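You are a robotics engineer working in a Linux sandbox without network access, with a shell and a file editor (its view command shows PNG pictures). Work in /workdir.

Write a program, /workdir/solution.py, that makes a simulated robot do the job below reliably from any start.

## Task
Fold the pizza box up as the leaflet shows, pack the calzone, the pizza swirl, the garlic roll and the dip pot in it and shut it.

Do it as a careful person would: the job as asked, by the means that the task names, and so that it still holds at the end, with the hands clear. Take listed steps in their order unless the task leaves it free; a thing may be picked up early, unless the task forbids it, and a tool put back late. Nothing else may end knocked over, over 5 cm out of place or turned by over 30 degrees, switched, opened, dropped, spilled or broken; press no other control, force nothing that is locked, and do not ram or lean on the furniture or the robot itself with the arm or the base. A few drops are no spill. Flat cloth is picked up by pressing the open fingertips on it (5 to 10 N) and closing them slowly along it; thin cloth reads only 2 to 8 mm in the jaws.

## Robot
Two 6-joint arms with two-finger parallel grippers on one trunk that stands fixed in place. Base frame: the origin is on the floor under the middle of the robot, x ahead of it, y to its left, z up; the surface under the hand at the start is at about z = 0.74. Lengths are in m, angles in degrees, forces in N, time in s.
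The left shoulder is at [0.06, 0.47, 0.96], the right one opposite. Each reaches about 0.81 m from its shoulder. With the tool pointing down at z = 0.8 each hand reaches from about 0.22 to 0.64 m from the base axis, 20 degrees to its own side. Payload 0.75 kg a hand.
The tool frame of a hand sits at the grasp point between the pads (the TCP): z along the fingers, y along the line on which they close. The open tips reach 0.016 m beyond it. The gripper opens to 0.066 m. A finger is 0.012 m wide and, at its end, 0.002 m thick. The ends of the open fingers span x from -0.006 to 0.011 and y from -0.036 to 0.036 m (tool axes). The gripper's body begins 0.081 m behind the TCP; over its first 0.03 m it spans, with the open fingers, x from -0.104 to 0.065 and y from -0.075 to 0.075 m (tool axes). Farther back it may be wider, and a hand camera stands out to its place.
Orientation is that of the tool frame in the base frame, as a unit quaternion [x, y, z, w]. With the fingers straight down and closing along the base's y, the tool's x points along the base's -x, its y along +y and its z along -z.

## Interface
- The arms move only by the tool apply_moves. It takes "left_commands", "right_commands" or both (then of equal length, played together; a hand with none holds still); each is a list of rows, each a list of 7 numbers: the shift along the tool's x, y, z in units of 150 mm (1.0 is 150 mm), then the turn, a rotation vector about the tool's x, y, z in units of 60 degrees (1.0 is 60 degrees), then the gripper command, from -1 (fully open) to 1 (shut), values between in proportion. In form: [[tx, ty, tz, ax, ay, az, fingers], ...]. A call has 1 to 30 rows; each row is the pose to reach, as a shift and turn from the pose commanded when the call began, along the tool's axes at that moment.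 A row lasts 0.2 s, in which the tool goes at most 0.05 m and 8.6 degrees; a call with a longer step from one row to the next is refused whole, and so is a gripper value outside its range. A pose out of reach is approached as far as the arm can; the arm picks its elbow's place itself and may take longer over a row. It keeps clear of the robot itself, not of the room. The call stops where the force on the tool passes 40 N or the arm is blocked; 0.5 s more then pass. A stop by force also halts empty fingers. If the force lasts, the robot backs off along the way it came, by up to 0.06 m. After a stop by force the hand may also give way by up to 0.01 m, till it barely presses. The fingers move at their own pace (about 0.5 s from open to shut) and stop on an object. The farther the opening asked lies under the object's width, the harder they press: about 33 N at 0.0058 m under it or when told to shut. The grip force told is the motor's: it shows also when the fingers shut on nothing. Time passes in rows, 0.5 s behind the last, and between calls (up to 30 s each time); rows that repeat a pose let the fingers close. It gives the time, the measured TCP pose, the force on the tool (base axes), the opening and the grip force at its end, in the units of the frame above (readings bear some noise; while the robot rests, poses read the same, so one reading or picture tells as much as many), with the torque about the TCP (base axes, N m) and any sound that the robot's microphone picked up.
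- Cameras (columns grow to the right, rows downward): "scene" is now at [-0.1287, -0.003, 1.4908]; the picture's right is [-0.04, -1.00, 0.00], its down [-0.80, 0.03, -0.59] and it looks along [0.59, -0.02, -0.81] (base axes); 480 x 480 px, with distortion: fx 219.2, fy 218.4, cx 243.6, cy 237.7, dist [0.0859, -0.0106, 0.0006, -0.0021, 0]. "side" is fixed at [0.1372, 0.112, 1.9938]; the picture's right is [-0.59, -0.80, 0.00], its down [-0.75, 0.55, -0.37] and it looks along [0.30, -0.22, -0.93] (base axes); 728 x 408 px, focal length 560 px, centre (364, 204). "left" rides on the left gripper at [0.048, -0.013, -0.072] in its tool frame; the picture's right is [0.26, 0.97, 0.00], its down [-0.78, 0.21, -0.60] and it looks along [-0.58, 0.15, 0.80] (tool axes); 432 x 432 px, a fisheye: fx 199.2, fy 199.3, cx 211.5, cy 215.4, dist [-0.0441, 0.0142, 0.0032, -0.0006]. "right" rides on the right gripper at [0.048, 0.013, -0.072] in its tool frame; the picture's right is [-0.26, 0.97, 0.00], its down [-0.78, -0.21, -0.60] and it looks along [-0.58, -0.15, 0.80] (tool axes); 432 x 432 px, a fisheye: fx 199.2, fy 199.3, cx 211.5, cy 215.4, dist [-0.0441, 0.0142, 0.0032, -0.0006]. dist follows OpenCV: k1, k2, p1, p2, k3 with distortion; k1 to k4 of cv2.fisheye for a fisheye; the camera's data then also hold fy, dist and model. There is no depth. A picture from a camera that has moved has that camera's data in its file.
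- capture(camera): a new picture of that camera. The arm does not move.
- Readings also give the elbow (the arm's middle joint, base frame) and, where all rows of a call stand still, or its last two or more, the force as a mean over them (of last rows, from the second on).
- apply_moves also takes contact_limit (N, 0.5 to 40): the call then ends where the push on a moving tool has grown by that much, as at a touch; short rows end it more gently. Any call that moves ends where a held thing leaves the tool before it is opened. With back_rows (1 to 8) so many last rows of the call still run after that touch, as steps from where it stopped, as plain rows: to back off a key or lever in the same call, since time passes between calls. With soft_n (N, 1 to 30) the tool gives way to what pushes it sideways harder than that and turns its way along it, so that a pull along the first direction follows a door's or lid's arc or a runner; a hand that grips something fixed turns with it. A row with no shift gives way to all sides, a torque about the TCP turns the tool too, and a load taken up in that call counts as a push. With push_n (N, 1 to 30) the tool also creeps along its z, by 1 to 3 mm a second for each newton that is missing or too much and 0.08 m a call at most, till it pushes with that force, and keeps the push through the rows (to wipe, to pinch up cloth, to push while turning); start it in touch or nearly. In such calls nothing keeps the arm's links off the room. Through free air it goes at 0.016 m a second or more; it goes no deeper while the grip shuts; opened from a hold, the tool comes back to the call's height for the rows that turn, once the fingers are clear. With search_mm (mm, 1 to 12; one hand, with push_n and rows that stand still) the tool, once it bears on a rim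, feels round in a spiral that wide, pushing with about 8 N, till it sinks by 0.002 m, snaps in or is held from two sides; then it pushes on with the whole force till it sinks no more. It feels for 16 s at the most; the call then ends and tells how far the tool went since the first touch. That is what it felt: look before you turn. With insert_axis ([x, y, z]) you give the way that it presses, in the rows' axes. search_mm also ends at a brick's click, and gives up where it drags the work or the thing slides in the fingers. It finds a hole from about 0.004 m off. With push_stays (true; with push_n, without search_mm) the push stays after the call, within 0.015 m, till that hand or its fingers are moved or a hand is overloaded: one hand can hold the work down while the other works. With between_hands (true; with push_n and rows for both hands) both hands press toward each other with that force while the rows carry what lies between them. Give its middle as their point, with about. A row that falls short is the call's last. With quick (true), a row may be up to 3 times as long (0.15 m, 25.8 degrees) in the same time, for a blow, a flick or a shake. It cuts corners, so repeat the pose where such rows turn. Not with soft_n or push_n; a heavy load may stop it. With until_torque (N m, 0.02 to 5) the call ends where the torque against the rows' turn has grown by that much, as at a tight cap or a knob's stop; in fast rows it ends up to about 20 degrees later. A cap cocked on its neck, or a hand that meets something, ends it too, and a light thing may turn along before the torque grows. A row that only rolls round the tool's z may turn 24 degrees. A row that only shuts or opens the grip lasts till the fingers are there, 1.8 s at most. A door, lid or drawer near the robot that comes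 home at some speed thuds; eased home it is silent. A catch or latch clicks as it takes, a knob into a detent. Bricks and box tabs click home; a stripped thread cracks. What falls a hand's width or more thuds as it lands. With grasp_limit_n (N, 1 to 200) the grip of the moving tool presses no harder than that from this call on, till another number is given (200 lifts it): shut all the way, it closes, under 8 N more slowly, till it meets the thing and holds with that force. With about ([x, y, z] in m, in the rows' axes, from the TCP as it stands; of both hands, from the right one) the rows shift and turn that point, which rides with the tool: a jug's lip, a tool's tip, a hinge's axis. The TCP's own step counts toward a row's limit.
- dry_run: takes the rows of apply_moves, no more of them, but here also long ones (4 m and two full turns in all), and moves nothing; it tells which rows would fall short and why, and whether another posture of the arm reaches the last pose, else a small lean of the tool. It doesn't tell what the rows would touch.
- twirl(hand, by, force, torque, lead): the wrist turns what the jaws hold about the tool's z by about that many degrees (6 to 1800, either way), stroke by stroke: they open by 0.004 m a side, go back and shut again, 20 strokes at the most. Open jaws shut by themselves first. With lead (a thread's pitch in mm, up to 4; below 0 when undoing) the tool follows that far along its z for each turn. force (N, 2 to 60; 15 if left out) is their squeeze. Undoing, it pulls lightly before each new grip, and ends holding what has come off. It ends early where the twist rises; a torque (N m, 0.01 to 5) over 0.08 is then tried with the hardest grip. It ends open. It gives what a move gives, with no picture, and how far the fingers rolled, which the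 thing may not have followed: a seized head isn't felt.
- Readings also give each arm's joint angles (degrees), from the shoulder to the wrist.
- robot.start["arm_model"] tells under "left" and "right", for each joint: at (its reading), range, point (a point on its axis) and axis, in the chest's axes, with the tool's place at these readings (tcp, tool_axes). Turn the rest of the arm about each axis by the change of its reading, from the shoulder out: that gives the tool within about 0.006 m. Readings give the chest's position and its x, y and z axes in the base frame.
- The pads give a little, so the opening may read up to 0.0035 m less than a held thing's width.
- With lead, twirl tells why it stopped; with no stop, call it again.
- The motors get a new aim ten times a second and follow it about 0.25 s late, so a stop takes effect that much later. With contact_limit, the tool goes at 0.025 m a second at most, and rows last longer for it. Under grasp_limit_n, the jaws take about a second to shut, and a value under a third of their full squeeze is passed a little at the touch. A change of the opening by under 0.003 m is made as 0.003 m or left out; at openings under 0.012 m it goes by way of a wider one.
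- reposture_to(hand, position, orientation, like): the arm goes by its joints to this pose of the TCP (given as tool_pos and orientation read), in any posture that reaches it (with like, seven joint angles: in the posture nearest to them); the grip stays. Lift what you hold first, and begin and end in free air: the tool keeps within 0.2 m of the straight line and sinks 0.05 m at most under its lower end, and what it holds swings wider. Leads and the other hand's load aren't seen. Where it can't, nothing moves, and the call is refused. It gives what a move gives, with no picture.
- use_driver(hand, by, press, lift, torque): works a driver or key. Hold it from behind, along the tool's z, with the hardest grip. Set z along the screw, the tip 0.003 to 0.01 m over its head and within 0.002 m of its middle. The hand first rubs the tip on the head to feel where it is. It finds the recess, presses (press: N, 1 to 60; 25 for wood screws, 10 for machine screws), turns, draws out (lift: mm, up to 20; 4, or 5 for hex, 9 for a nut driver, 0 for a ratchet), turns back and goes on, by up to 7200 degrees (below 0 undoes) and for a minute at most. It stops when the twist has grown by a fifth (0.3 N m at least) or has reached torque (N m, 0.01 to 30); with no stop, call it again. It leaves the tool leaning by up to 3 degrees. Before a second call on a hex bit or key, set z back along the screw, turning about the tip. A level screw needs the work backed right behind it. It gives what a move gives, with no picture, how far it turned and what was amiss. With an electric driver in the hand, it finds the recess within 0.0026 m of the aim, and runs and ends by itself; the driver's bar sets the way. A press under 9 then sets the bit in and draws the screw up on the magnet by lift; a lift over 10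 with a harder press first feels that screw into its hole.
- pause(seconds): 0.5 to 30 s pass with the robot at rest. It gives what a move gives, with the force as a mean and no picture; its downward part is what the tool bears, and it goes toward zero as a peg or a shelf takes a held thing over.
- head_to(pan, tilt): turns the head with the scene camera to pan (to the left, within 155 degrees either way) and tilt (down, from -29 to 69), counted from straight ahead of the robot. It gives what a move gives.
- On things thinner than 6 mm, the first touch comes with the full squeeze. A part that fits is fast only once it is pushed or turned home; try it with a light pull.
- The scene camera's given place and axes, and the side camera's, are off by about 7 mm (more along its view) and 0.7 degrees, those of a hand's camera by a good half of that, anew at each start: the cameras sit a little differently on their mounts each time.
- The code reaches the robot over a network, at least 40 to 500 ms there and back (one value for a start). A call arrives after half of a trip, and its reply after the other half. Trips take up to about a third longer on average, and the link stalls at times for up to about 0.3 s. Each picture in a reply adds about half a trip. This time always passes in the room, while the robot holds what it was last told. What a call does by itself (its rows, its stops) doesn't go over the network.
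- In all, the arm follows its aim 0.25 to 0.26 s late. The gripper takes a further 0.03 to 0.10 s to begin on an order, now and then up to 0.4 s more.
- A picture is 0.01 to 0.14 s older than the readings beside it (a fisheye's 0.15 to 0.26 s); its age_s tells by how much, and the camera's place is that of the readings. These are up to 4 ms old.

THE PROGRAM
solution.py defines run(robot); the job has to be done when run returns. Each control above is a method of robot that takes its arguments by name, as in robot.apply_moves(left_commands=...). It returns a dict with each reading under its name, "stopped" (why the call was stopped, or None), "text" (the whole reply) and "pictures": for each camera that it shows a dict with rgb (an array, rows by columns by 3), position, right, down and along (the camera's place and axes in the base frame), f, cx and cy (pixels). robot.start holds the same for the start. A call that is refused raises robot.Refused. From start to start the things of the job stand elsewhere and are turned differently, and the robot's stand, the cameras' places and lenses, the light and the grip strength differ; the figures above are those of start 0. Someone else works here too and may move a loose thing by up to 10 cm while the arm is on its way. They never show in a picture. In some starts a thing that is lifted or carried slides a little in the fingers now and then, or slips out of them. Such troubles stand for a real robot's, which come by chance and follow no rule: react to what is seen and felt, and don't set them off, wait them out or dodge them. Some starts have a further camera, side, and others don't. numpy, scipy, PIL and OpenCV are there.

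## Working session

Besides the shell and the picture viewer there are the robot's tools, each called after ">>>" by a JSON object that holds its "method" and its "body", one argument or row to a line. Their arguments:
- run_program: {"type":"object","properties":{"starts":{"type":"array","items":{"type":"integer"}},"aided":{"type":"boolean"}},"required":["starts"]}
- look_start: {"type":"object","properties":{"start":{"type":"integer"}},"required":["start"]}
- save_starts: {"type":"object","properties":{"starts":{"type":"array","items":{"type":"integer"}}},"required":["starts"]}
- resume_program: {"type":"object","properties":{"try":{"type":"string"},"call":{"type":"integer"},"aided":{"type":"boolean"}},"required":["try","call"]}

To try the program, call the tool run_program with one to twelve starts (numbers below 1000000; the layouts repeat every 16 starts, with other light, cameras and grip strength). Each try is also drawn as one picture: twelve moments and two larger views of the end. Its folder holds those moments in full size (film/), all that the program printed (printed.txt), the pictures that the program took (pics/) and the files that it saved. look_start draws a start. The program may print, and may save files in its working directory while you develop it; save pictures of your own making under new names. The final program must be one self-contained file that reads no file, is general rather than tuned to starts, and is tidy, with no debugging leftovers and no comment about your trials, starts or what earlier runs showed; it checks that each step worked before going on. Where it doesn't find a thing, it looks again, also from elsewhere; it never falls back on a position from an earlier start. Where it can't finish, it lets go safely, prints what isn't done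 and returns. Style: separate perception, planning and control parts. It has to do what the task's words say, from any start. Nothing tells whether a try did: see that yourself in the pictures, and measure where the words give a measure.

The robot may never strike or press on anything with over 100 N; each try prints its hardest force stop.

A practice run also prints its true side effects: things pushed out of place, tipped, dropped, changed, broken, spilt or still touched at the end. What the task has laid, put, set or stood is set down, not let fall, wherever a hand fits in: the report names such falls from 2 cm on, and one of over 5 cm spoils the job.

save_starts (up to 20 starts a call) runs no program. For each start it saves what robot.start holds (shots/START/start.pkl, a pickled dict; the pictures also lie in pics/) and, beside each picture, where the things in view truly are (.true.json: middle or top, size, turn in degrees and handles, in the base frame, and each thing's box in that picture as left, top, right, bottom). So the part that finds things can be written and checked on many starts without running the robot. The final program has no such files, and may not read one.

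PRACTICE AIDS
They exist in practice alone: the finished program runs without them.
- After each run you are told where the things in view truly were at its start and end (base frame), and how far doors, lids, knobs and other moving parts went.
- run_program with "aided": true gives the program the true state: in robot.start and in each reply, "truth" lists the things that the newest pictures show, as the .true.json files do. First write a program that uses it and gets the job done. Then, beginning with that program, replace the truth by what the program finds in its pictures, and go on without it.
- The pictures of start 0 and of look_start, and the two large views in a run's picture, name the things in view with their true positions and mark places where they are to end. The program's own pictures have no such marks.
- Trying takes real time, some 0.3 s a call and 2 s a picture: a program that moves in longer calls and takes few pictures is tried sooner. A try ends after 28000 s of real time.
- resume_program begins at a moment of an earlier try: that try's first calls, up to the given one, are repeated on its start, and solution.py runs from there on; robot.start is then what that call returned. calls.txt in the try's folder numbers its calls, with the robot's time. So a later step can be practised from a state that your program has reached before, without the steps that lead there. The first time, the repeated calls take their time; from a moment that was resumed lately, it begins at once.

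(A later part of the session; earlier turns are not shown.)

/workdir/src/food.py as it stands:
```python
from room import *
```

```bash
cd /workdir; cat src/job.py
```

```text
from control import *
from food import *

# ---------------------------------------------------------------------------
# Control: moving about, looking, and shifting the box
# ---------------------------------------------------------------------------


class Workplace:
    """The two arms, what is known of the room and the box, and the moves that every step needs."""

    def __init__(self, robot):
        self.robot = robot
        self.arms = self.left, self.right = Arm(robot, "left"), Arm(robot, "right")
        self.box = self.room = self.planner = self.eye = None

    def parking(self, arm):
        return Aim.tip_at(np.array([330, 490 * np.sign(arm.shoulder[1]), TABLE + 280]), DOWN, OPEN)

    def scene(self):
        picture = self.robot.capture(camera="scene")["pictures"]["scene"]
        return View(picture, self.eye or stated_frame(picture))

    def discover(self):
        """Find the blank and the room with the scene camera."""
        for pan, tilt in ((-12, 54), (0, 48), (-25, 58)):
            self.robot.head_to(pan=pan, tilt=tilt)
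            self.eye = None
            view = self.scene()
            self.box = find_blank(view)
            count, share = support(self.box, [view])
            if count > 150 and share > 0.6:
                self.room = survey(view, self.box)
                self.planner = Planner(self.room, [arm.shoulder for arm in self.arms])
                return view
        raise Failure("the flat box is not in sight")

    def prepare(self):
        """Survey the table, and calibrate the arms and the cameras on the flat blank."""
        for arm in self.arms:
            arm.fly(self.parking(arm))
        for _ in range(3):
            self.discover()
            shots = []
            for arm in self.arms:
                shots.append([])
                for aim in calibration_poses(arm, self.box, self.room):
                    self.travel(arm, aim)
                    arm.learn()
                    shots[-1].append(arm.shoot())
                self.park(arm)
            view = self.scene()
            if norm(find_blank(view).place - self.box.place) > 4:
                continue
            fits, blank, agreeing = calibrate(shots, self.box)
            if agreeing >= 0.7:
                for arm, fit in zip(self.arms, fits):
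                    arm.calibrate(*fit)
                view.frame = blank.frame @ self.box.frame.inverse() @ view.frame
                resect(view, blank, [10] * 3 + [0.7] * 3)
                self.box, self.eye = blank, view.frame
                self.room = self.planner.room = survey(view, blank)
                return
        raise Failure("the cameras' pictures of the blank do not agree")

    def travel(self, arm, aim):
        """Fly to an aim, by way of higher points where the direct way is not clear."""
        def raised(end, height):
            return end.shifted(Z * max(0, TABLE + height - end.frame.p[2])).opened(aim.width)

        needed, best = min(25, self.planner.headroom([arm.aim, aim], self.box).min() - 5), (-np.inf, None)
        routes = [[]] + [[raised(arm.aim, height), raised(aim, height)] for height in (140, 210, 290)]
        for route in routes + [[route[0], self.parking(arm).opened(aim.width), route[1]] for route in routes[1:]]:
            path, angles = [], [arm.wanted]
            for point in route + [aim]:
                leg = arm.flight(point, angles[-1])
                if leg is None:
                    break
                path, angles = path + leg[0], angles + leg[1]
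            else:
                best = max(best, (self.planner.headroom(path, self.box).min(), (path, angles[1:])), key=lambda way: way[0])
                if best[0] >= needed:
                    break
        if best[0] < min(needed, 0):
            raise Failure(f"the {arm.name} arm has no clear way to {np.round(aim.frame.p)}")
        arm.play(*best[1], 0)

    def park(self, arm):
        if norm(arm.aim.frame.p - self.parking(arm).frame.p) > 30:
            self.travel(arm, self.parking(arm))

    def withdraw(self, arm):
        """Let go of whatever the hand holds or presses, and back out along the fingers."""
        arm.engaged = False
        if norm(arm.aim.frame.p - self.parking(arm).frame.p) < 30:
            return
        arm.restart(arm.aim.width)
        with suppress(Failure):
            arm.move(arm.aim.opened(min(OPEN, arm.width + 16) if arm.width > 1 else 0), hold=3)
        for way in ([arm.aim.backed(30), arm.aim.backed(60).shifted(Z * 30)], [arm.aim.shifted(Z * 70)]):
            with suppress(Failure):
                return arm.move(*way)

    def clear(self):
        """Both hands off the work and out of the scene camera's way."""
        for arm in self.arms:
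            self.withdraw(arm)
        for arm in self.arms:
            self.park(arm)

    def look(self, views):
        """Update the box from pictures; where it is not in them, find it from the head and fail."""
        found = track(self.box, views) or track(self.box, views, wide=True)
        if found is None:
            self.clear()
            self.box = track(replace(self.box, unsure={}), [self.scene()], wide=True) or self.box
            raise Failure("the box is not where it was")
        self.box = found

    def make_way(self, arm):
        for other in self.arms:
            if other is not arm and not other.engaged:
                self.park(other)

    def inspect(self, name):
        """See from above how far a crease is folded, if that is not known."""
        if name in self.box.unsure:
            self.make_way(self.right)
            views = []
            for aim in self.overviews(name):
                self.travel(self.right, aim)
                views.append(self.right.view())
            self.look(views)

    def overviews(self, name):
        return overviews(self.right, self.box, name)

    def approach(self, arm, kind, name=None, work=None, hover=lambda plan: plan.hover()):
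        """Get the box to a place that suits a manoeuvre and the hand over it; the manoeuvre, from a fresh look."""
        work = [(kind, name)] if work is None else work
        for _ in range(5):
            self.station(work)
            self.make_way(arm)
            self.travel(arm, hover(self.planner.manoeuvre(kind, name, self.box)))
            arm.learn()
            before = self.box
            self.look([arm.view()])
            if norm((self.box.place - before.place) * [1, 1, 3]) < 45 and self.better_place(work) is None:
                return self.planner.manoeuvre(kind, name, self.box)
        raise Failure("the box does not stay where it is needed")

    def handles(self):
        return [name for name in ("near side", "far side") if self.box.angles[name] > 65]

    def better_place(self, work, held=False):
        """The box at a place that suits the work clearly better than its own, if that leaves little margin."""
        margin = self.planner.rate(work, self.box, self.box.place[None])[0] if work else np.inf
        if margin < (Planner.AMPLE if held else 12):
            goal, best = self.planner.best_place(work, self.box, held or bool(self.handles()))
            if best > margin + (3 if held else 7):
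                return goal
        return None

    def station(self, work):
        """Move the box if the work cannot well be done where it is."""
        goal = self.better_place(work)
        if goal is None:
            return
        self.unhold()
        if self.handles():
            ends = np.array([self.box.place, goal.place])
            name = max(self.handles(), key=lambda name: self.planner.margins(Straddle, name, self.box, ends).min(1).max())
            self.carry(self.approach(self.right, Straddle, name, work=[]), goal)
            self.right.move(self.right.aim.shifted(-Z * 3))
            self.unpinch()
        else:
            self.slide(self.approach(self.right, Slide, work=[]), Slide(goal, 0))

    def carry(self, grip, goal):
        """Take the box by a side and draw it to a place."""
        self.pinch(grip, 20, 0)
        self.right.reach(self.right.aim.shifted(Z * 3), type(grip)(goal, grip.option, grip.name).gripping(90, 20).shifted(Z * 3))
        self.box = goal

    def slide(self, start, goal):
        arm = self.right
        arm.reach(start.aim().shifted(Z * 8))
        arm.move(start.aim(), start.aim(18), step=3, hold=3)
        arm.move(goal.aim(18), step=8, hold=2)
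        arm.move(goal.aim(), goal.aim().shifted(Z * 5), goal.hover())
        self.box = goal.box

    def pinch(self, grip, depth, lean):
        """Take a raised flap between the right hand's fingers, bringing it in line with them."""
        arm, angle, radius = self.right, self.box.angles[grip.name], grip.length - depth

        def around(angle, play):
            return grip.on_flap(angle, radius, lean, CARD + depth * sin(abs(90 + lean - angle)) + play, -1)

        wide = around(angle, 20)
        wide = wide.shifted(-10 * grip.outer * wide.frame.R[:, 1])
        arm.reach(wide.backed(depth + 15))
        arm.reach(wide, step=12)
        arm.move(*[around(a, 4) for a in np.linspace(angle, 90 + lean, 5)], around(90 + lean, 0).opened(0),
                 hold=4, grasp_limit_n=200)
        if arm.sensed("finger_force") < 15:
            arm.grip(14, 3)
            arm.grip(0, 5)
        self.check_pinch()
        arm.engaged = True

    def check_pinch(self):
        if not 0.8 < self.right.width < 7:
            raise Failure("the right hand does not hold the card")

    def unpinch(self):
        self.right.move(self.right.aim.opened(24), hold=4)
        self.right.move(self.right.aim.backed(60))
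        self.right.engaged = False

    def hold(self, aim, press):
        """Keep the box in place with the left hand's shut fingers."""
        self.travel(self.left, aim.shifted(Z * 80))
        self.left.reach(aim.shifted(Z * 8))
        self.left.move(aim, aim.pushing(-Z * press), step=3, hold=2)
        self.left.engaged = True

    def unhold(self):
        if self.left.engaged:
            self.left.move(self.left.aim.shifted(Z * 3), self.left.aim.shifted(Z * 80))
            self.left.engaged = False


# ---------------------------------------------------------------------------
# Control: the steps of the job
# ---------------------------------------------------------------------------

EARS = ("near back ear", "far back ear", "near front ear", "far front ear")
FRONT = {"front wall": (0, 99), "curl": (0, 96)}
LID = {"back wall": (0, 96), "lid": (0, 96), "flap": (20, 120)}


class Job(Workplace):
    """Each step looks at what is there, does what is still missing and looks again."""

    def lever(self, plan):
        """With the inner fingertip as the pivot, draw the flap's edge up along the outer finger."""
        arm, angle = self.right, self.box.angles[plan.name]
        self.box, low = self.box.loosened({plan.name: (max(angle - 6, 0), min(angle + 54, 100))}), angle < 12
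        reach = plan.length * cos(angle) + CARD / 2 * sin(angle)
        inside = min(18, OPEN - 4 - reach)
        width, floor = reach + inside + 4, plan.length + 1 if low else 20
        lean, press, share = -atan2(CARD, width) if low else -1.5, 22, 0.3 * low
        arm.reach(plan.standing(inside, lean, width, 12 + plan.length * sin(angle)))
        arm.reach(plan.standing(inside, lean, width, 6), step=10)
        arm.move(plan.standing(inside, lean, width), plan.standing(inside, lean, width, -1, press, 0, share), step=3, hold=3)
        press *= np.clip(28 / max(arm.force[2], 1), 0.9, 1.6)
        arm.move(replace(plan.standing(inside, lean, width, -1, press, 4, share), width=floor), hold=5,
                 grasp_limit_n=12 if low else 11)
        inside = min(inside, -plan.crease.inverse()(arm.tip(-plan.outer))[0])
        with suppress(Failure):
            for lean in np.arange(0, 32.6, 2.5 if low else 4):
                press += -2.5 if norm(arm.force) > 30 else 2 if arm.force[2] < 18 else 0
                arm.move(replace(plan.standing(inside, lean, arm.width, -1, press, 4), width=floor), swing=1.3 if low else 2, hold=0)
                if arm.width < floor + 0.7:
                    press = min(press, 16)
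                    if low:
                        break
            arm.wait(3)
        lean, width = max(lean - 2, 0), min(OPEN, max(arm.width + 14, 50))
        with suppress(Failure):
            arm.move(plan.standing(inside, lean, arm.width, 1), hold=0)
        with suppress(Failure):
            arm.move(plan.standing(inside, lean, width, 2), plan.standing(inside, lean / 2, width, 8), step=4, hold=0)
        arm.move(plan.standing(inside, 0, width, 15 + plan.length), hold=0)

    def overfold(self, name, seconds):
        arm = self.right
        self.approach(arm, Straddle, name, [])
        goal = self.better_place([(Overfold, name)], held=True) or self.box
        plan = self.planner.manoeuvre(Overfold, name, goal)
        grip = Overfold(self.box, plan.option, name)
        self.travel(arm, grip.hover())
        end = name.split()[0]
        nearby = {f"{end} front ear": (-60, 15), f"{end} back ear": (-60, 15), f"{end} wing": (0, 21)}
        self.box = self.box.loosened({name: (40, 106)} | (nearby if name.endswith("side") else {}))
        self.pinch(grip, plan.DEPTH, -8)
        arm.move(plan.gripping(85, plan.DEPTH))
        self.box = self.box.at(goal.place)
        self.check_pinch()
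        arm.move(*plan.way())
        arm.wait(seconds)
        arm.move(*plan.way()[::-1])
        self.box = self.box.folded(**{name: 88}).loosened({name: (61, 106)})
        self.unpinch()

    def prise(self, name):
        """Lever a flap up until the fingers can take it."""
        for enough in [52] * 7 + [44] * 4:
            self.inspect(name)
            if self.box.angles[name] >= enough:
                return
            self.lever(self.approach(self.right, Lever, name))
        raise Failure(f"the {name} does not come up")

    def fold_up(self, name):
        """Fold a side or a wing so that it stays upright."""
        for enough in (84, 84, 80, 76):
            self.prise(name)
            if self.box.angles[name] >= enough:
                return
            self.overfold(name, 30 if name.endswith("side") else 20)
        raise Failure(f"the {name} does not stay upright")

    def turn_ear(self, name):
        arm = self.right
        for enough in (76, 76, 70, 65):
            work = [(Ear, other) for other in (EARS[:3] if name in EARS[:3] else [name])]
            self.station(work)
            anchor = Ear(self.box, 0, name).hold()
            if not self.left.engaged or norm(anchor.frame.p - self.left.aim.frame.p) > 25:
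                self.unhold()
                self.hold(self.approach(self.left, Ear, name, work=work, hover=lambda plan: plan.hold().shifted(Z * 90)).hold(), 10)
            self.box = self.box.loosened({name: (-60, 111)})
            plan = self.approach(arm, Ear, name, [], lambda plan: self.ear_hover(plan, self.ear_roll(plan)))
            start, roll = self.box.angles[name], self.ear_roll(plan)
            if start >= enough:
                return
            twist, flip = roll % 180, roll - roll % 180
            self.travel(arm, self.ear_hover(plan, roll))
            arm.reach(plan.aim(start, 24, roll).shifted(Z * 24))
            arm.reach(plan.aim(start, 24, roll), step=12)
            arm.move(*[plan.aim(start + twist * s, 24 - 16 * s, roll - twist * s) for s in (0.25, 0.5, 0.75, 1)],
                     plan.aim(start + twist, 0, flip), hold=4, grasp_limit_n=200)
            self.check_pinch()
            arm.move(*[plan.aim(a, 0, flip, 2) for a in np.linspace(start + twist, plan.goal, 28)[1:]], swing=8)
            arm.wait(4)
            arm.move(*[plan.aim(a, 0, flip) for a in np.linspace(plan.goal, 84, 12)[1:]], swing=8)
            self.box = self.box.folded(**{name: 84})
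            self.unpinch()
        raise Failure(f"the {name} does not stay turned in")

    def ear_hover(self, plan, roll):
        return plan.aim(self.box.angles[plan.name], 24, roll).shifted(Z * 85)

    def ear_roll(self, plan):
        """The way round, and the twist at the start, with which the wrist can follow an ear all the way."""
        arm, start = self.right, self.box.angles[plan.name]
        for roll in (0, 180, 15, 195, 30, 210):
            q = arm.posture(plan.aim(start, 0, roll).frame)
            way = [plan.aim(a, 0, roll - roll % 180) for a in np.arange(start + roll % 180, plan.goal + 5, 10)]
            if q is not None and abs(q[5]) < 172 and arm.solve(way, q):
                return roll
        raise Failure(f"the wrist cannot follow the {plan.name}")

    def front_closed(self):
        return self.box.angles["front wall"] > 80 and self.box.angle("curl") > 80

    def scoop(self, plan, held):
        """Crease the front wall, so that it stays off the table."""
        left, right = self.arms
        right.move(held.shifted(Z * plan.LIFT), step=12)
        self.check_pinch()
        before, under, onward = plan.way()
        left.reach(before.shifted(Z * 70), before, step=20)
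        left.move(under, step=10)
        right.move(held, held.pushing(-Z * 8), step=10, hold=2)
        left.move(onward, step=8)
        self.push_front(plan, 50, 42)
        left.wait(6)
        left.move(plan.behind(65), plan.behind(40), plan.behind(40).backed(80), step=15)

    def push_front(self, plan, start, tilt):
        for wall in np.linspace(start, 90, 4):
            self.left.move(plan.behind(wall, tilt), step=6)
            self.left.settle(1, 2.5)

    def roll_over(self, plan):
        """Roll the inner wall over the ears and squeeze it up to the front wall."""
        arm, angles = self.left, self.box.angles
        keys, wall, curl = plan.KEYS, angles["front wall"], angles["wall top"] + angles["inner wall"]
        if curl > 55:
            self.travel(arm, plan.behind(wall - 10, 48).backed(70))
            arm.reach(plan.behind(wall - 10, 48).backed(20))
            self.push_front(plan, wall - 10, 48)
            keys = [key for key in keys if key[1] >= np.clip(curl - 15, 70, 140)]
        else:
            arm.reach(plan.entry().shifted(Z * 70), plan.entry())
        for key in keys:
            arm.move(plan.aim(*key), step=6, swing=3, grasp_limit_n=200)
            arm.settle(1, 2.5)
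        self.squeeze(arm, Seat(self.box, 0))

    def squeeze(self, arm, plan):
        """Close the inner wall up, then draw it down and ease the grip, so that the tabs sink into their slots."""
        self.box = self.box.loosened(FRONT)
        arm.move(plan.around(35), step=5)
        arm.settle(3, 2.5)
        shut = plan.around(9).opened(0)
        arm.move(plan.around(22), shut.pushing(-Z * 4), step=3, hold=8, grasp_limit_n=200)
        for _ in range(4):
            if arm.width > 9.5:
                arm.wait(5)
        arm.move(shut.shifted(-Z * 2).pushing(-Z * 16), hold=15)
        arm.move(shut.shifted(-Z * 2).pushing(-Z * 8), hold=20, grasp_limit_n=8)
        if arm.width < 13:
            self.box = self.box.folded(front_wall=90, wall_top=78, inner_wall=101, **{ear: 90 for ear in EARS[2:]})
        arm.move(shut.opened(30 if self.front_closed() else OPEN), hold=4, grasp_limit_n=200)
        arm.move(arm.aim.shifted(Z * 100))

    def seat_tabs(self, plan):
        """Press on the rolled wall, harder and harder, until both tabs have clicked; failing that, squeeze it again."""
        arm, seat = self.right, plan.on_top()
        self.travel(arm, seat.shifted(Z * 60))
        arm.reach(seat.shifted(Z * 7))
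        for press in (10, 16, 22, 28):
            if not self.tabs_home() and norm(arm.force) < 26 and arm.tip()[2] > TABLE + 42:
                arm.move(seat.pushing(-Z * press), step=4, hold=4)
        arm.move(seat, seat.shifted(Z * 60), step=15)
        if not self.tabs_home():
            self.travel(arm, plan.around(35, 100).shifted(self.box.frame.R[:, 1] * 8))
            arm.reach(plan.around(35, 60).shifted(self.box.frame.R[:, 1] * 8))
            arm.move(plan.around(35, 30).shifted(self.box.frame.R[:, 1] * 8), step=10)
            self.squeeze(arm, plan)

    def tabs_home(self):
        return self.left.clicks + self.right.clicks >= 2

    def fold_front(self):
        """Raise the front wall, roll the inner wall over the ears and press its tabs home."""
        left, right = self.arms
        self.unhold()
        for _ in range(9):
            if self.tabs_home():
                self.box = self.box.folded(front_wall=90, wall_top=82, inner_wall=97)
                return
            self.inspect("front wall")
            if self.front_closed():
                self.seat_tabs(self.approach(right, Seat))
                continue
            grip = self.approach(right, Handle, "near side")
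            kind = Scoop if self.box.angles["front wall"] < 33 else RollOver
            self.carry(grip, self.better_place([(kind, None)], held=True) or self.box)
            held = Handle(self.box).held()
            right.move(held, held.pushing(-Z * 8), hold=2)
            self.check_pinch()
            plan = self.approach(left, kind, work=[])
            self.box = self.box.loosened(FRONT)
            if kind is Scoop:
                self.scoop(plan, held)
            else:
                self.roll_over(plan)
            self.unpinch()
        raise Failure("the front wall's tabs do not click home")

    def lift_lid(self):
        """Crease the back wall, the lid and the flap, and leave the lid standing open."""
        arm, work = self.right, [(LidLift, None)]
        self.prise("flap")
        plan = self.approach(self.left, LidLift, work=work, hover=lambda plan: plan.hold().shifted(Z * 120))
        self.hold(plan.hold(), 12)
        self.approach(arm, Straddle, "flap", [])
        plan = LidLift(self.box, 0)
        self.pinch(Straddle(self.box, 0, "flap"), plan.DEPTH, -15)
        self.box = self.box.loosened(LID)
        for before, key in zip(plan.KEYS, plan.KEYS[1:]):
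            arm.move(*[plan.aim(*step) for step in np.linspace(before, key, 9)[1:]])
            self.check_pinch()
            if key in plan.DWELL:
                arm.wait(10)
        self.box = self.box.folded(back_wall=42, lid=14, flap=74, **{ear: 90 for ear in EARS[:2]})
        self.box = self.box.loosened({"back wall": (21, 66), "lid": (3, 39), "flap": (56, 98)})
        self.unpinch()
        self.unhold()
        self.park(arm)

    def pack(self, food):
        arm = self.left
        slot = self.approach(arm, Packing)
        place = self.locate(food)
        for _ in range(4):
            plan = Picking(arm, food, place)
            self.travel(arm, plan.hover())
            arm.learn()
            before, place = place, self.locate(food, place)
            if norm(place.p - before.p) < 15:
                break
        plan = Picking(arm, food, place)
        arm.reach(plan.aim().backed(35))
        arm.reach(plan.aim(), step=12)
        arm.grip(0, 9, grasp_limit_n=4)
        self.check_food(food)
        arm.move(replace(arm.aim.shifted(Z * 75), width=0), step=15)
        width = arm.width
        self.travel(arm, slot.aim(food, plan.height + 70, 0, plan.tilt))
        self.check_food(food)
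        arm.reach(slot.aim(food, plan.height + 12, 0, plan.tilt), step=15)
        arm.reach(slot.aim(food, plan.height + 1, 0, plan.tilt), step=6)
        arm.grip(min(width + 11, OPEN))
        arm.move(arm.aim.shifted(Z * 25), arm.aim.shifted(Z * 80), step=15)

    def check_food(self, food):
        if self.left.width < 25:
            raise Failure(f"the {food} is not in the fingers")

    def locate(self, food, guess=None):
        raise NotImplementedError

    def shut(self):
        left, right = self.arms
        plan = self.approach(left, Closing)
        wall, lid = self.box.angles["back wall"], self.box.angles["lid"]
        forward = self.box.frame.R[:, 1]
        self.hold(plan.hold(), 12)
        way = [plan.on_lid(angle, lid) for angle in np.linspace(wall, 90, 9)]
        self.travel(right, way[0].shifted(-forward * 70 + Z * 40))
        right.reach(way[0].shifted(-forward * 40))
        right.move(*way, *[plan.on_lid(90, angle) for angle in np.linspace(lid, 45, 5)[1:]])
        left.move(left.aim.shifted(Z * 4), left.aim.shifted(forward * 60 + Z * 60))
        left.engaged = False
        right.move(*[plan.on_lid(90, angle) for angle in (52, 60, 68)])
        right.rest()
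        self.box = self.box.folded(back_wall=90, lid=67).loosened({"lid": (55, 79), "flap": (53, 98)})
        left.reach(plan.corner(69, 74, 8, 62).shifted(forward * 40 + Z * 70))
        self.look([left.view()])
        plan = Closing(self.box, 0)
        corner = plan.corner(self.box.angles["lid"] + 2, 74, 8, 62)
        left.reach(corner.shifted(forward * 3 + Z * 15))
        left.reach(corner, step=6)
        left.rest()
        right.move(right.aim.shifted(Z * 10 - forward * 10), plan.backstop(30, 40), plan.backstop(20))
        right.reach(plan.backstop(1), step=10)
        right.rest()
        for key in plan.TUCK:
            left.reach(plan.corner(*key), step=4, swing=3, hold=2)
        left.move(plan.corner(83, 90, 10, 45), plan.corner(84, 90, 8, 62), step=4, swing=3, hold=2)
        left.reach(plan.corner(90, 90, 8, 62), step=6, swing=3, hold=3)
        right.move(plan.backstop(25), plan.backstop(25, 100))
        left.move(left.aim.shifted(Z * 100))
        self.box = self.box.folded(lid=90, flap=88).loosened({"lid": (50, 98)})
        self.look([left.view()])

    def steps(self):
        yield "survey the table", self.prepare
        for name in ("far side", "near side"):
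            yield f"fold up the {name}", partial(self.fold_up, name)
        for name in EARS:
            yield f"turn in the {name}", partial(self.turn_ear, name)
        yield "lock the front wall", self.fold_front
        for name in ("far wing", "near wing"):
            yield f"fold the {name}", partial(self.fold_up, name)
        yield "raise the lid", self.lift_lid
        for food in Packing.SLOTS:
            yield f"pack the {food}", partial(self.pack, food)
        yield "shut the lid", self.shut
```

```bash
cd /workdir; cat src/plans.py
```

```text
from room import *

# ---------------------------------------------------------------------------
# Planning: the tool's poses in each manoeuvre
# ---------------------------------------------------------------------------

OPEN = 66.0
DOWN = np.diag([-1.0, 1.0, -1.0])
CREASE_MOMENT = 140.0
HAND = np.array([(x, y, z) for x in (-28, 28) for y in (-75, 75) for z in (-81, -125)]
                + [(-104, y, z) for y in (-22, 22) for z in (-81, -125)]
                + [(65, y, z) for y in (-20, 20) for z in (-60, -100)]
                + [(x, y, -225) for x in (-40, 40) for y in (-40, 40)], float)


def fingertip(side=0, width=0.0):
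    """The end of a finger's inner face in the tool frame; side 0 is between the two."""
    return np.array([2.5, side * width / 2, 16.0])


@dataclass
class Aim:
    """A tool frame, a jaw opening, and the wrench to exert there (about the TCP, N and N m)."""

    frame: Frame
    width: float
    wrench: np.ndarray = field(default_factory=lambda: np.zeros(6))

    @staticmethod
    def tip_at(point, R, width, side=0, force=(0, 0, 0)):
        return Aim(Frame(R, point - R @ fingertip(side, width)), width).pushing(force, point)

    def pushing(self, force, point=None):
        lever = self.frame.R @ fingertip() if point is None else point - self.frame.p
        return replace(self, wrench=self.wrench + np.r_[force, np.cross(lever / 1000, force)])

    def shifted(self, shift):
        return Aim(self.frame.shifted(shift), self.width)

    def backed(self, distance):
        return self.shifted(-distance * self.frame.R[:, 2])

    def opened(self, width):
        return Aim(self.frame, width)

    def hull(self):
        fingers = [(2.5, side * (self.width / 2 + out), z) for side in (-1, 1) for out, z in ((2, 16), (30, -45))]
        return self.frame(np.r_[fingers, HAND])

    def way_to(self, other, step, swing):
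        shift, vector = other.frame.p - self.frame.p, turn_vector(other.frame.R @ self.frame.R.T)
        count = max(1, math.ceil(norm(shift) / step), math.ceil(norm(vector) / swing))
        return [Aim(Frame(turn(vector * s) @ self.frame.R, self.frame.p + shift * s),
                    self.width + (other.width - self.width) * s,
                    self.wrench + (other.wrench - self.wrench) * s)
                for s in np.arange(1, count + 1) / count]


def pointing(z, y):
    """Tool axes with the fingers along z, closing along y."""
    z = unit(z)
    y = unit(y - z * (y @ z))
    return np.c_[np.cross(y, z), y, z]


def leaning(box, tilt, roll=0.0):
    """The tool leaning towards the box's front; unrolled, it closes across the box with its camera below."""
    return box.frame.R @ turn(-X * tilt) @ pointing(-Z, X) @ turn(Z * roll)


class Manoeuvre:
    """The poses of one piece of work on a box; `option` is one of the ways in which it can be done."""

    OPTIONS = (0,)

    def __init__(self, box, option, name=None):
        self.box, self.option, self.name = box, option, name

    def poses(self):
        """The aims that the left and the right arm pass through."""
        return [], []

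    def footing(self):
        """Points that need the table under them."""
        return []

    def states(self):
        """The shapes that the box takes on the table."""
        return [self.box]


class Slide(Manoeuvre):
    """Both open fingertips of the right hand on the base, to drag the blank."""

    def aim(self, press=0.0):
        return Aim.tip_at(self.box.frame([0, -10, CARD]), leaning(self.box, 0, 180), OPEN, force=-Z * press)

    def hover(self):
        return self.aim().shifted(Z * 100)

    def poses(self):
        return [], [self.aim()]


class Straddle(Manoeuvre):
    """The right hand astride a crease, slanted along it: the inner finger on the parent panel's side."""

    OPTIONS = (0, 10, -10, 20, -20)

    def __init__(self, box, option, name, along=0.0):
        super().__init__(box, option, name)
        self.crease, self.length = box.crease(name) @ Frame(p=Y * along), PANELS[name].length
        self.outer = 1 if name.startswith("near") else -1

    def orientation(self, lean):
        return self.crease.R @ turn(-Y * lean) @ turn(-X * self.option) @ pointing(-Z, self.outer * X)

    def standing(self, inside, lean, width, height=0.0, press=0.0, push=0.0, share=0.0):
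        """The inner fingertip on the parent panel; the outer one pushes inward and bears a share of the press."""
        point = self.crease([-inside, 0, CARD / 2 + height])
        aim = Aim.tip_at(point, self.orientation(lean), width, -self.outer, -Z * press * (1 - share))
        return aim.pushing(-push * self.crease.R[:, 0] - Z * press * share, aim.frame(fingertip(self.outer, width)))

    def on_flap(self, angle, radius, lean, width, side, press=0.0):
        """One fingertip on its face of the flap (side 1 is the outer one)."""
        point = self.crease(turn(-Y * angle) @ [radius, 0, -side * CARD / 2])
        return Aim.tip_at(point, self.orientation(lean), width, side * self.outer, -Z * press)

    def gripping(self, angle, depth, lean=None, press=0.0):
        """The flap between the jaws; where the tool leans less than the flap, the jaws part just enough."""
        lean = angle - 90 if lean is None else lean
        gap = (depth + 5) * sin(angle - 90 - lean)
        aim = self.on_flap(angle, self.length - depth, lean, CARD + gap, 1, press)
        return aim if gap > 1 else replace(aim, width=0)

    def hover(self):
        return self.standing(18, 0, OPEN, 100)

    def poses(self):
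        return [], [self.gripping(90, 20)]


class Handle(Straddle):
    """The grip that steadies the box while its front is folded: on the near side, leaning away from the left hand."""

    OPTIONS = (20,)

    def __init__(self, box, option=20, name="near side"):
        super().__init__(box, option, name, 58)

    def held(self, lift=0.0):
        return self.gripping(90, 20).shifted(Z * lift)


class Lever(Straddle):
    """Prising a flap off the table, with the hand square to the crease."""

    OPTIONS = (0,)

    def poses(self):
        return [], [self.hover(), self.standing(18, 0, OPEN), self.standing(18, 16, 60), self.standing(18, 33, 50)]

    def footing(self):
        return [self.crease([-18, 0, 0]), self.crease([self.length + 2, 0, 0])]


class Overfold(Straddle):
    """Folding a flap far enough past upright for it to spring back to upright."""

    DEPTH, GOAL = 14.0, 146.0

    def way(self):
        return [self.gripping(angle, self.DEPTH, min(angle - 90, 50), 15 * ((angle - 85) / (self.GOAL - 85)) ** 2)
                for angle in np.linspace(90, self.GOAL, 12)]

    def poses(self):
        return [], [self.hover(), self.gripping(80, self.DEPTH)] + self.way()[1::2]

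    def footing(self):
        return [self.crease([10, 0, 0])]


class Ear(Manoeuvre):
    """The upright right hand on both faces of an ear, while the left one holds the blank down."""

    def __init__(self, box, option, name):
        super().__init__(box, option, name)
        crease = box.crease(name)
        self.up = np.sign(crease.R[2, 1])
        self.hinge, self.out = crease([0, self.up * 8.5, 0]), unit(crease.R[:, 0] * [1, 1, 0])
        self.goal = 163.0 if "front" in name else 175.0
        self.anchor = box.frame([-72 if name == "far front ear" else 72, 185, CARD])

    def aim(self, angle, width, roll=0.0, press=0.0):
        along = turn(-Z * self.up * angle) @ self.out
        R = turn(-Z * self.up * roll) @ pointing(-Z, np.cross(along, Z))
        return Aim.tip_at(self.hinge + along * (PANELS[self.name].length - 17), R, width, force=-Z * press)

    def hold(self):
        return Aim.tip_at(self.anchor, leaning(self.box, 28), 0)

    def poses(self):
        return [self.hold()], [self.aim(angle, 0) for angle in (-40, 0, 45, 90, 135, self.goal)]

    def footing(self):
        return [self.anchor]


class Scoop(Manoeuvre):
    """The lower finger of the open left hand lifts the front, while the right hand tips the box to let it under."""

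    ACROSS, LIFT = -57.0, 62.0

    def finger(self, point, tilt):
        R = leaning(self.box, tilt, -90)
        return Aim.tip_at(point, R, OPEN, int(np.sign(R[:, 1] @ self.box.frame.R[:, 1])))

    def under(self, along, height):
        return self.finger(self.box.frame([self.ACROSS, along, height]), 42)

    def behind(self, wall, tilt=42):
        return self.finger(self.box.folded(front_wall=wall).placements()["front wall"]([self.ACROSS, 132.5, 0]), tilt)

    def extent(self):
        """How far the front reaches out."""
        at, back = self.box.placements(), self.box.frame.inverse()
        return max(back(at[name]([0, end, 0]))[1] for name, end in (("wall top", 148), ("inner wall", 201)))

    def way(self):
        """In front of the edge, under it, and on up towards the front wall."""
        edge = self.extent()
        return [self.under(edge + 21, 18), self.under(edge - 27, 16), self.under(edge - 41, min(34, edge - 128))]

    def hover(self):
        return self.under(190, 110)

    def poses(self):
        left = [self.hover(), *self.way(), self.behind(45), self.behind(90)]
        return left, [Handle(self.box).held(lift) for lift in (0, self.LIFT)]


class RollOver(Scoop):
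    """One left fingertip behind the front wall and the other behind the inner wall, rolling both over the ears."""

    KEYS = [(45, 14, 30, 50, 0), (60, 14, 32, 52, 20), (75, 14, 32, 52, 50), (90, 16, 32, 50, 55), (90, 45, 32, 50, 50),
            (90, 70, 32, 42), (90, 90, 33, 25), (90, 105, 34, 10), (90, 120, 35, 0), (90, 140, 37, 0)]

    def aim(self, wall, top, radius, tilt, width=None, share=1.0):
        """Without a given width, the jaws open just so far that the outer finger backs the front wall."""
        first = min(max(top / 2, top - 10), 90)
        at = self.box.folded(front_wall=wall, wall_top=first, inner_wall=top - first).placements()
        inner, hinge = at["inner wall"]([self.ACROSS, 151.3 + radius, 0]), at["front wall"]([self.ACROSS, 96.5, 0])
        R = leaning(self.box, tilt, -90)
        side = -int(np.sign(R[:, 1] @ self.box.frame.R[:, 1]))
        across, normal = -side * R[:, 1], at["front wall"].R[:, 2]
        push = at["inner wall"].R[:, 2] * CREASE_MOMENT / (radius + 3) * share
        if width is not None:
            return Aim.tip_at(inner, R, width, side, push)
        width = (hinge - inner) @ normal / (across @ normal)
        lever = norm(inner + across * width - hinge) if tilt > 91 - wall else 46
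        lack = CREASE_MOMENT * share - np.cross(inner - hinge, push) @ self.box.frame.R[:, 0]
        return Aim.tip_at(inner, R, width, side, push).pushing(normal * max(lack, 0) / lever,
                                                               hinge + at["front wall"].R[:, 1] * lever)

    def entry(self):
        return self.aim(*self.KEYS[0]).shifted(self.box.frame.R @ [0, 38, 8])

    def hover(self):
        return self.under(150, 125)

    def poses(self):
        return [self.entry(), *[self.aim(*key) for key in self.KEYS[::2]], Seat(self.box, 0).around(10)], [Handle(self.box).held()]

    def states(self):
        return [self.box.folded(front_wall=min(self.box.angles["front wall"], 45))]


class Seat(Manoeuvre):
    """Squeezing the rolled wall until its tabs find their slots, and pressing them in from above."""

    def around(self, width, height=9.0):
        R = leaning(self.box, 0, -90)
        side = int(np.sign(R[:, 1] @ self.box.frame.R[:, 1]))
        return Aim.tip_at(self.box.frame([Scoop.ACROSS, 99, height]), R, width, side)

    def on_top(self):
        return Aim.tip_at(self.box.frame([-20, 90, 52.5]), leaning(self.box, 0, 180), 0)

    def hover(self):
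        return self.around(OPEN, 130)

    def poses(self):
        return [], [self.around(10), self.on_top()]


class LidLift(Manoeuvre):
    """The right hand on the flap, creasing the back wall, the lid and the flap, while the left one holds the base."""

    DEPTH = 18.0
    KEYS = [(0, 0, 70), (30, 8, 50), (60, 8, 25), (91, 8, 5), (91, 38, -15), (88, 22, 0), (60, 16, 45), (35, 5, 129), (46, 15, 76)]
    DWELL = (KEYS[4], KEYS[7])

    def aim(self, wall, lid, flap):
        return Straddle(self.box.folded(back_wall=wall, lid=lid), 0, "flap").gripping(flap, self.DEPTH)

    def hold(self):
        return Aim.tip_at(self.box.frame([-30, 20, CARD]), leaning(self.box, 38, -90), 0)

    def poses(self):
        return [self.hold()], [self.aim(*key) for key in self.KEYS]


class Closing(Manoeuvre):
    """The right hand pushes the lid over and then backs the box; the left one tucks the flap in."""

    TUCK = [(70, 80), (71, 92), (72, 102), (73, 112), (77, 112), (80, 110)]

    def hold(self):
        return Aim.tip_at(self.box.frame([-35, 93, 51.5]), leaning(self.box, 38, -90), 0)

    def hover(self):
        return self.hold().backed(90)

    def on_lid(self, wall, lid):
        point = self.box.folded(back_wall=wall, lid=lid).placements()["lid"]([20, -239, 0])
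        return Aim.tip_at(point, self.box.frame.R @ turn(X * np.interp(wall, [40, 90], [65, 55])) @ DOWN, 0)

    def backstop(self, gap, rise=0.0):
        return Aim.tip_at(self.box.frame([-15, -98 - gap, 40 + rise]), self.box.frame.R @ turn(X * 50) @ DOWN, 0)

    def corner(self, lid, flap, tilt=None, width=None):
        """One left fingertip on the lid and the other on the flap, or else with the given tilt and opening."""
        at = self.box.folded(back_wall=90, lid=lid, flap=flap).placements()
        upper = at["lid"]([-15, -295, 0])
        if tilt is None:
            span = (at["flap"]([-15, -350, 0]) - upper) @ self.box.frame.R
            tilt, width = atan2(-span[2], span[1]), norm(span)
        R = leaning(self.box, tilt, -90)
        return Aim.tip_at(upper, R, width, int(np.sign(-R[:, 1] @ self.box.frame.R[:, 1])))

    def poses(self):
        left = [self.hold(), self.corner(69, 74, 8, 62).shifted(Z * 40), self.corner(73, 112), self.corner(90, 90, 8, 62)]
        return left, [self.on_lid(*key) for key in ((42, 14), (65, 14), (90, 14), (90, 68))] + [self.backstop(1), self.backstop(30, 40)]


class Packing(Manoeuvre):
    """The left hand setting the food down; each slot has its place in the box, the tool's heading and its tilt."""

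    SLOTS = {"calzone": (40, 26, 0, 20), "pizza swirl": (-35, 38, 10, 20),
             "garlic roll": (-35, -32, 15, 33), "dip pot": (32, -50, 15, 33)}

    def aim(self, food, height, width, tilt=None):
        across, along, heading, most = self.SLOTS[food]
        R = turn(Z * heading) @ leaning(self.box, most if tilt is None else tilt)
        return Aim(Frame(R, self.box.frame([across, along, CARD + height])), width)

    def hover(self):
        return Aim.tip_at(self.box.frame([0, 70, 130]), leaning(self.box, 10), OPEN)

    def poses(self):
        return [self.aim(food, height, 56) for food in self.SLOTS for height in (18, 90)], []


class Picking:
    """The left hand round a piece of food, tilted as it will be in the box, or more if it lies far away."""

    def __init__(self, arm, food, place):
        self.place, self.height = place, 18.0
        away = place.p - arm.shoulder
        self.heading = atan2(away[1], away[0])
        if food == "calzone":
            self.heading += (atan2(place.R[1, 0], place.R[0, 0]) - self.heading + 90) % 180 - 90
        for self.tilt in range(Packing.SLOTS[food][3], 48, 2):
            if norm(self.aim().backed(WRIST).frame.p - arm.shoulder) < 575:
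                break

    def aim(self):
        return Aim(Frame(turn(Z * self.heading) @ turn(-Y * self.tilt) @ DOWN, self.place.p + Z * self.height), OPEN)

    def hover(self):
        return self.aim().backed(70).shifted(Z * 20)


# ---------------------------------------------------------------------------
# Planning: where on the table a manoeuvre is done
# ---------------------------------------------------------------------------


class Planner:
    """Rates places for the box, given as rows of x, y and yaw, by the least margin in millimetres that they leave."""

    AMPLE = 25.0

    def __init__(self, room, shoulders):
        self.room, self.shoulders = room, shoulders

    @staticmethod
    def carried(points, places, anchored=True):
        """Points of a box at the origin, for the box at each place."""
        points, angle = np.reshape(points, (-1, 3)), np.radians(places[:, 2:])
        x = np.cos(angle) * points[:, 0] - np.sin(angle) * points[:, 1] + places[:, :1] * anchored
        y = np.sin(angle) * points[:, 0] + np.cos(angle) * points[:, 1] + places[:, 1:2] * anchored
        return np.stack([x, y, np.broadcast_to(points[:, 2], x.shape)], -1)

    @staticmethod
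    def reach(shoulder, wrists, fingers, jaws):
        """The margin to the stretched and the folded arm and to the wrist's limits; `jaws` is None if they may flip."""
        def dot(a, b):
            return (a * b).sum(-1)

        def angle(a, b, axis):
            return np.abs(np.degrees(np.arctan2(dot(np.cross(a, b), axis), dot(a, b))))

        away = wrists - shoulder
        level, distance = np.hypot(away[..., 0], away[..., 1]), np.linalg.norm(away, axis=-1)
        slope = link_slopes(away)[1]
        forearm = away * [1, 1, 0] * (np.cos(slope) / level)[..., None] + Z * np.sin(slope)[..., None]
        bend, pitch = np.degrees(np.arccos(np.clip(dot(forearm, fingers), -1, 1))), np.cross(forearm, fingers)
        margins = [585 - distance, distance - 230, 3 * (bend - 7), 3 * (126 - bend), 150 - angle(np.cross(Z, away), pitch, forearm)]
        return np.minimum.reduce(margins + ([] if jaws is None else [2 * (170 - angle(pitch, jaws, fingers))]))

    def parts(self, manoeuvre, places):
        corners = [frame(np.c_[PANELS[name].outline, np.zeros(len(PANELS[name].outline))])
                   for box in manoeuvre.states() for name, frame in box.placements().items()]
        footing = manoeuvre.footing() + [manoeuvre.box.frame([x, y, 0]) for x in (-70, 70) for y in (-140, 70)]
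        parts = [self.room.clearance(self.carried(np.vstack(corners), places)) + 5, self.room.support(self.carried(footing, places)) + 10]
        for shoulder, aims in zip(self.shoulders, manoeuvre.poses()):
            if aims:
                parts.append(self.room.clearance(self.carried([aim.hull() for aim in aims], places)) + 5)
                fingers, jaws = (self.carried([aim.frame.R[:, i] for aim in aims], places, False) for i in (2, 1))
                wrists = self.carried([aim.backed(WRIST).frame.p for aim in aims], places)
                parts.append(self.reach(shoulder, wrists, fingers, None if isinstance(manoeuvre, Ear) else jaws))
        return np.array([part.min(1) for part in parts])

    def margins(self, kind, name, box, places):
        """For each option of a kind of manoeuvre, the margin at each place."""
        origin = replace(box, frame=Frame(p=Z * TABLE))
        return np.array([self.parts(kind(origin, option, name), places).min(0) for option in kind.OPTIONS])

    def rate(self, work, box, places):
        return np.min([self.margins(kind, name, box, places).max(0) for kind, name in work], 0)

    def manoeuvre(self, kind, name, box):
        """The manoeuvre for the box where it is, with the first option that leaves ample margin, or the best."""
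        margins = self.margins(kind, name, box, box.place[None])[:, 0]
        return kind(box, kind.OPTIONS[np.minimum(margins, self.AMPLE).argmax()], name)

    def best_place(self, work, box, may_turn=True):
        """The box at the best place for a list of manoeuvres, and the margin there."""
        yaws = np.arange(-36, 37, 6) if may_turn else [box.yaw]
        places = np.stack(np.meshgrid(np.arange(240, 501, 20), np.arange(-380, -39, 20), yaws), -1).reshape(-1, 3)
        for steps in ([7, 7, 2 * may_turn], None):
            margins = self.rate(work, box, places)
            merit = np.minimum(margins, 1.8 * self.AMPLE) - np.linalg.norm((places - box.place) * [1, 1, 3], axis=1) / 25
            best = merit.argmax()
            if steps:
                places = places[best] + steps * np.stack(np.meshgrid(*[np.arange(-2, 3)] * 3), -1).reshape(-1, 3)
        return box.at(places[best]), margins[best]

    def headroom(self, aims, box):
        """For each aim, how far the hand stays from the room and above the box."""
        hulls, rim = np.array([aim.hull() for aim in aims]), placed(box, Edges.PANEL[::3], Edges.POINT[::3])
        apart = hulls[:, :, None] - rim
        over = np.maximum(np.hypot(apart[..., 0], apart[..., 1]) - 35, apart[..., 2]).min(-1)
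        return np.minimum(over, self.room.clearance(hulls)).min(-1)


def overviews(arm, box, name, headings=(90, 270)):
    """Aims high above a crease, from which the hand's camera looks both ways along it."""
    crease = box.crease(name)
    away = (crease([25, 0, 0]) - arm.shoulder) * [1, 1, 0]
    point = (arm.shoulder + away * min(1, 540 / norm(away))) * [1, 1, 0] + Z * (TABLE + 190)
    yaw = atan2(crease.R[1, 0], crease.R[0, 0])
    found = []
    for heading in headings:
        for offset in (0, 20, -20):
            aim = Aim(Frame(turn(Z * (yaw + heading + offset)) @ DOWN, point), OPEN)
            q = arm.posture(aim.frame)
            if q is not None and abs(q[5]) < 170:
                found.append((-abs(q[5] - arm.wanted[5]), aim))
                break
    return [aim for _, aim in sorted(found, key=lambda item: item[0])]


def calibration_poses(arm, blank, room, count=10):
    """Tool frames from which a hand's camera sees the blank, in postures as unlike each other as can be."""
    random, found = np.random.default_rng(1), []
    along, lean = ((-220, 60), (-30, 30)) if arm.name == "right" else ((-40, 100), (-50, 5))
    for _ in range(20000):
        target = blank.frame([random.uniform(-30, 30), random.uniform(*along), 0])
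        R = turn(X * random.uniform(*lean)) @ turn(Y * random.uniform(-30, 25)) @ turn(Z * random.uniform(-150, 150)) @ DOWN
        sight = R @ arm.seat.R[:, 2]
        aim = Aim(Frame(R, target + sight / sight[2] * random.uniform(200, 260) - R @ arm.seat.p), OPEN)
        if (sight[2] < -0.6 and aim.hull()[:, 2].min() > TABLE + 105 and room.clearance(aim.hull()).min() > 60
                and 270 < norm(aim.backed(WRIST).frame.p - arm.shoulder) < 560):
            q = arm.posture(aim.frame)
            if q is not None and 18 < q[4] < 115 and abs(q[3]) < 90 and abs(q[5]) < 160:
                found.append((q, aim))
        if len(found) == 120:
            break
    if len(found) < count:
        raise Failure(f"the {arm.name} hand cannot look at the blank")
    postures, chosen = np.array([q for q, _ in found]) / [15, 15, 20, 25, 20, 60], [0]
    while len(chosen) < count:
        chosen.append(int(np.linalg.norm(postures[:, None] - postures[chosen], axis=2).min(1).argmax()))
    return [found[i][1] for i in sorted(chosen, key=lambda i: postures[i, 5])]
```

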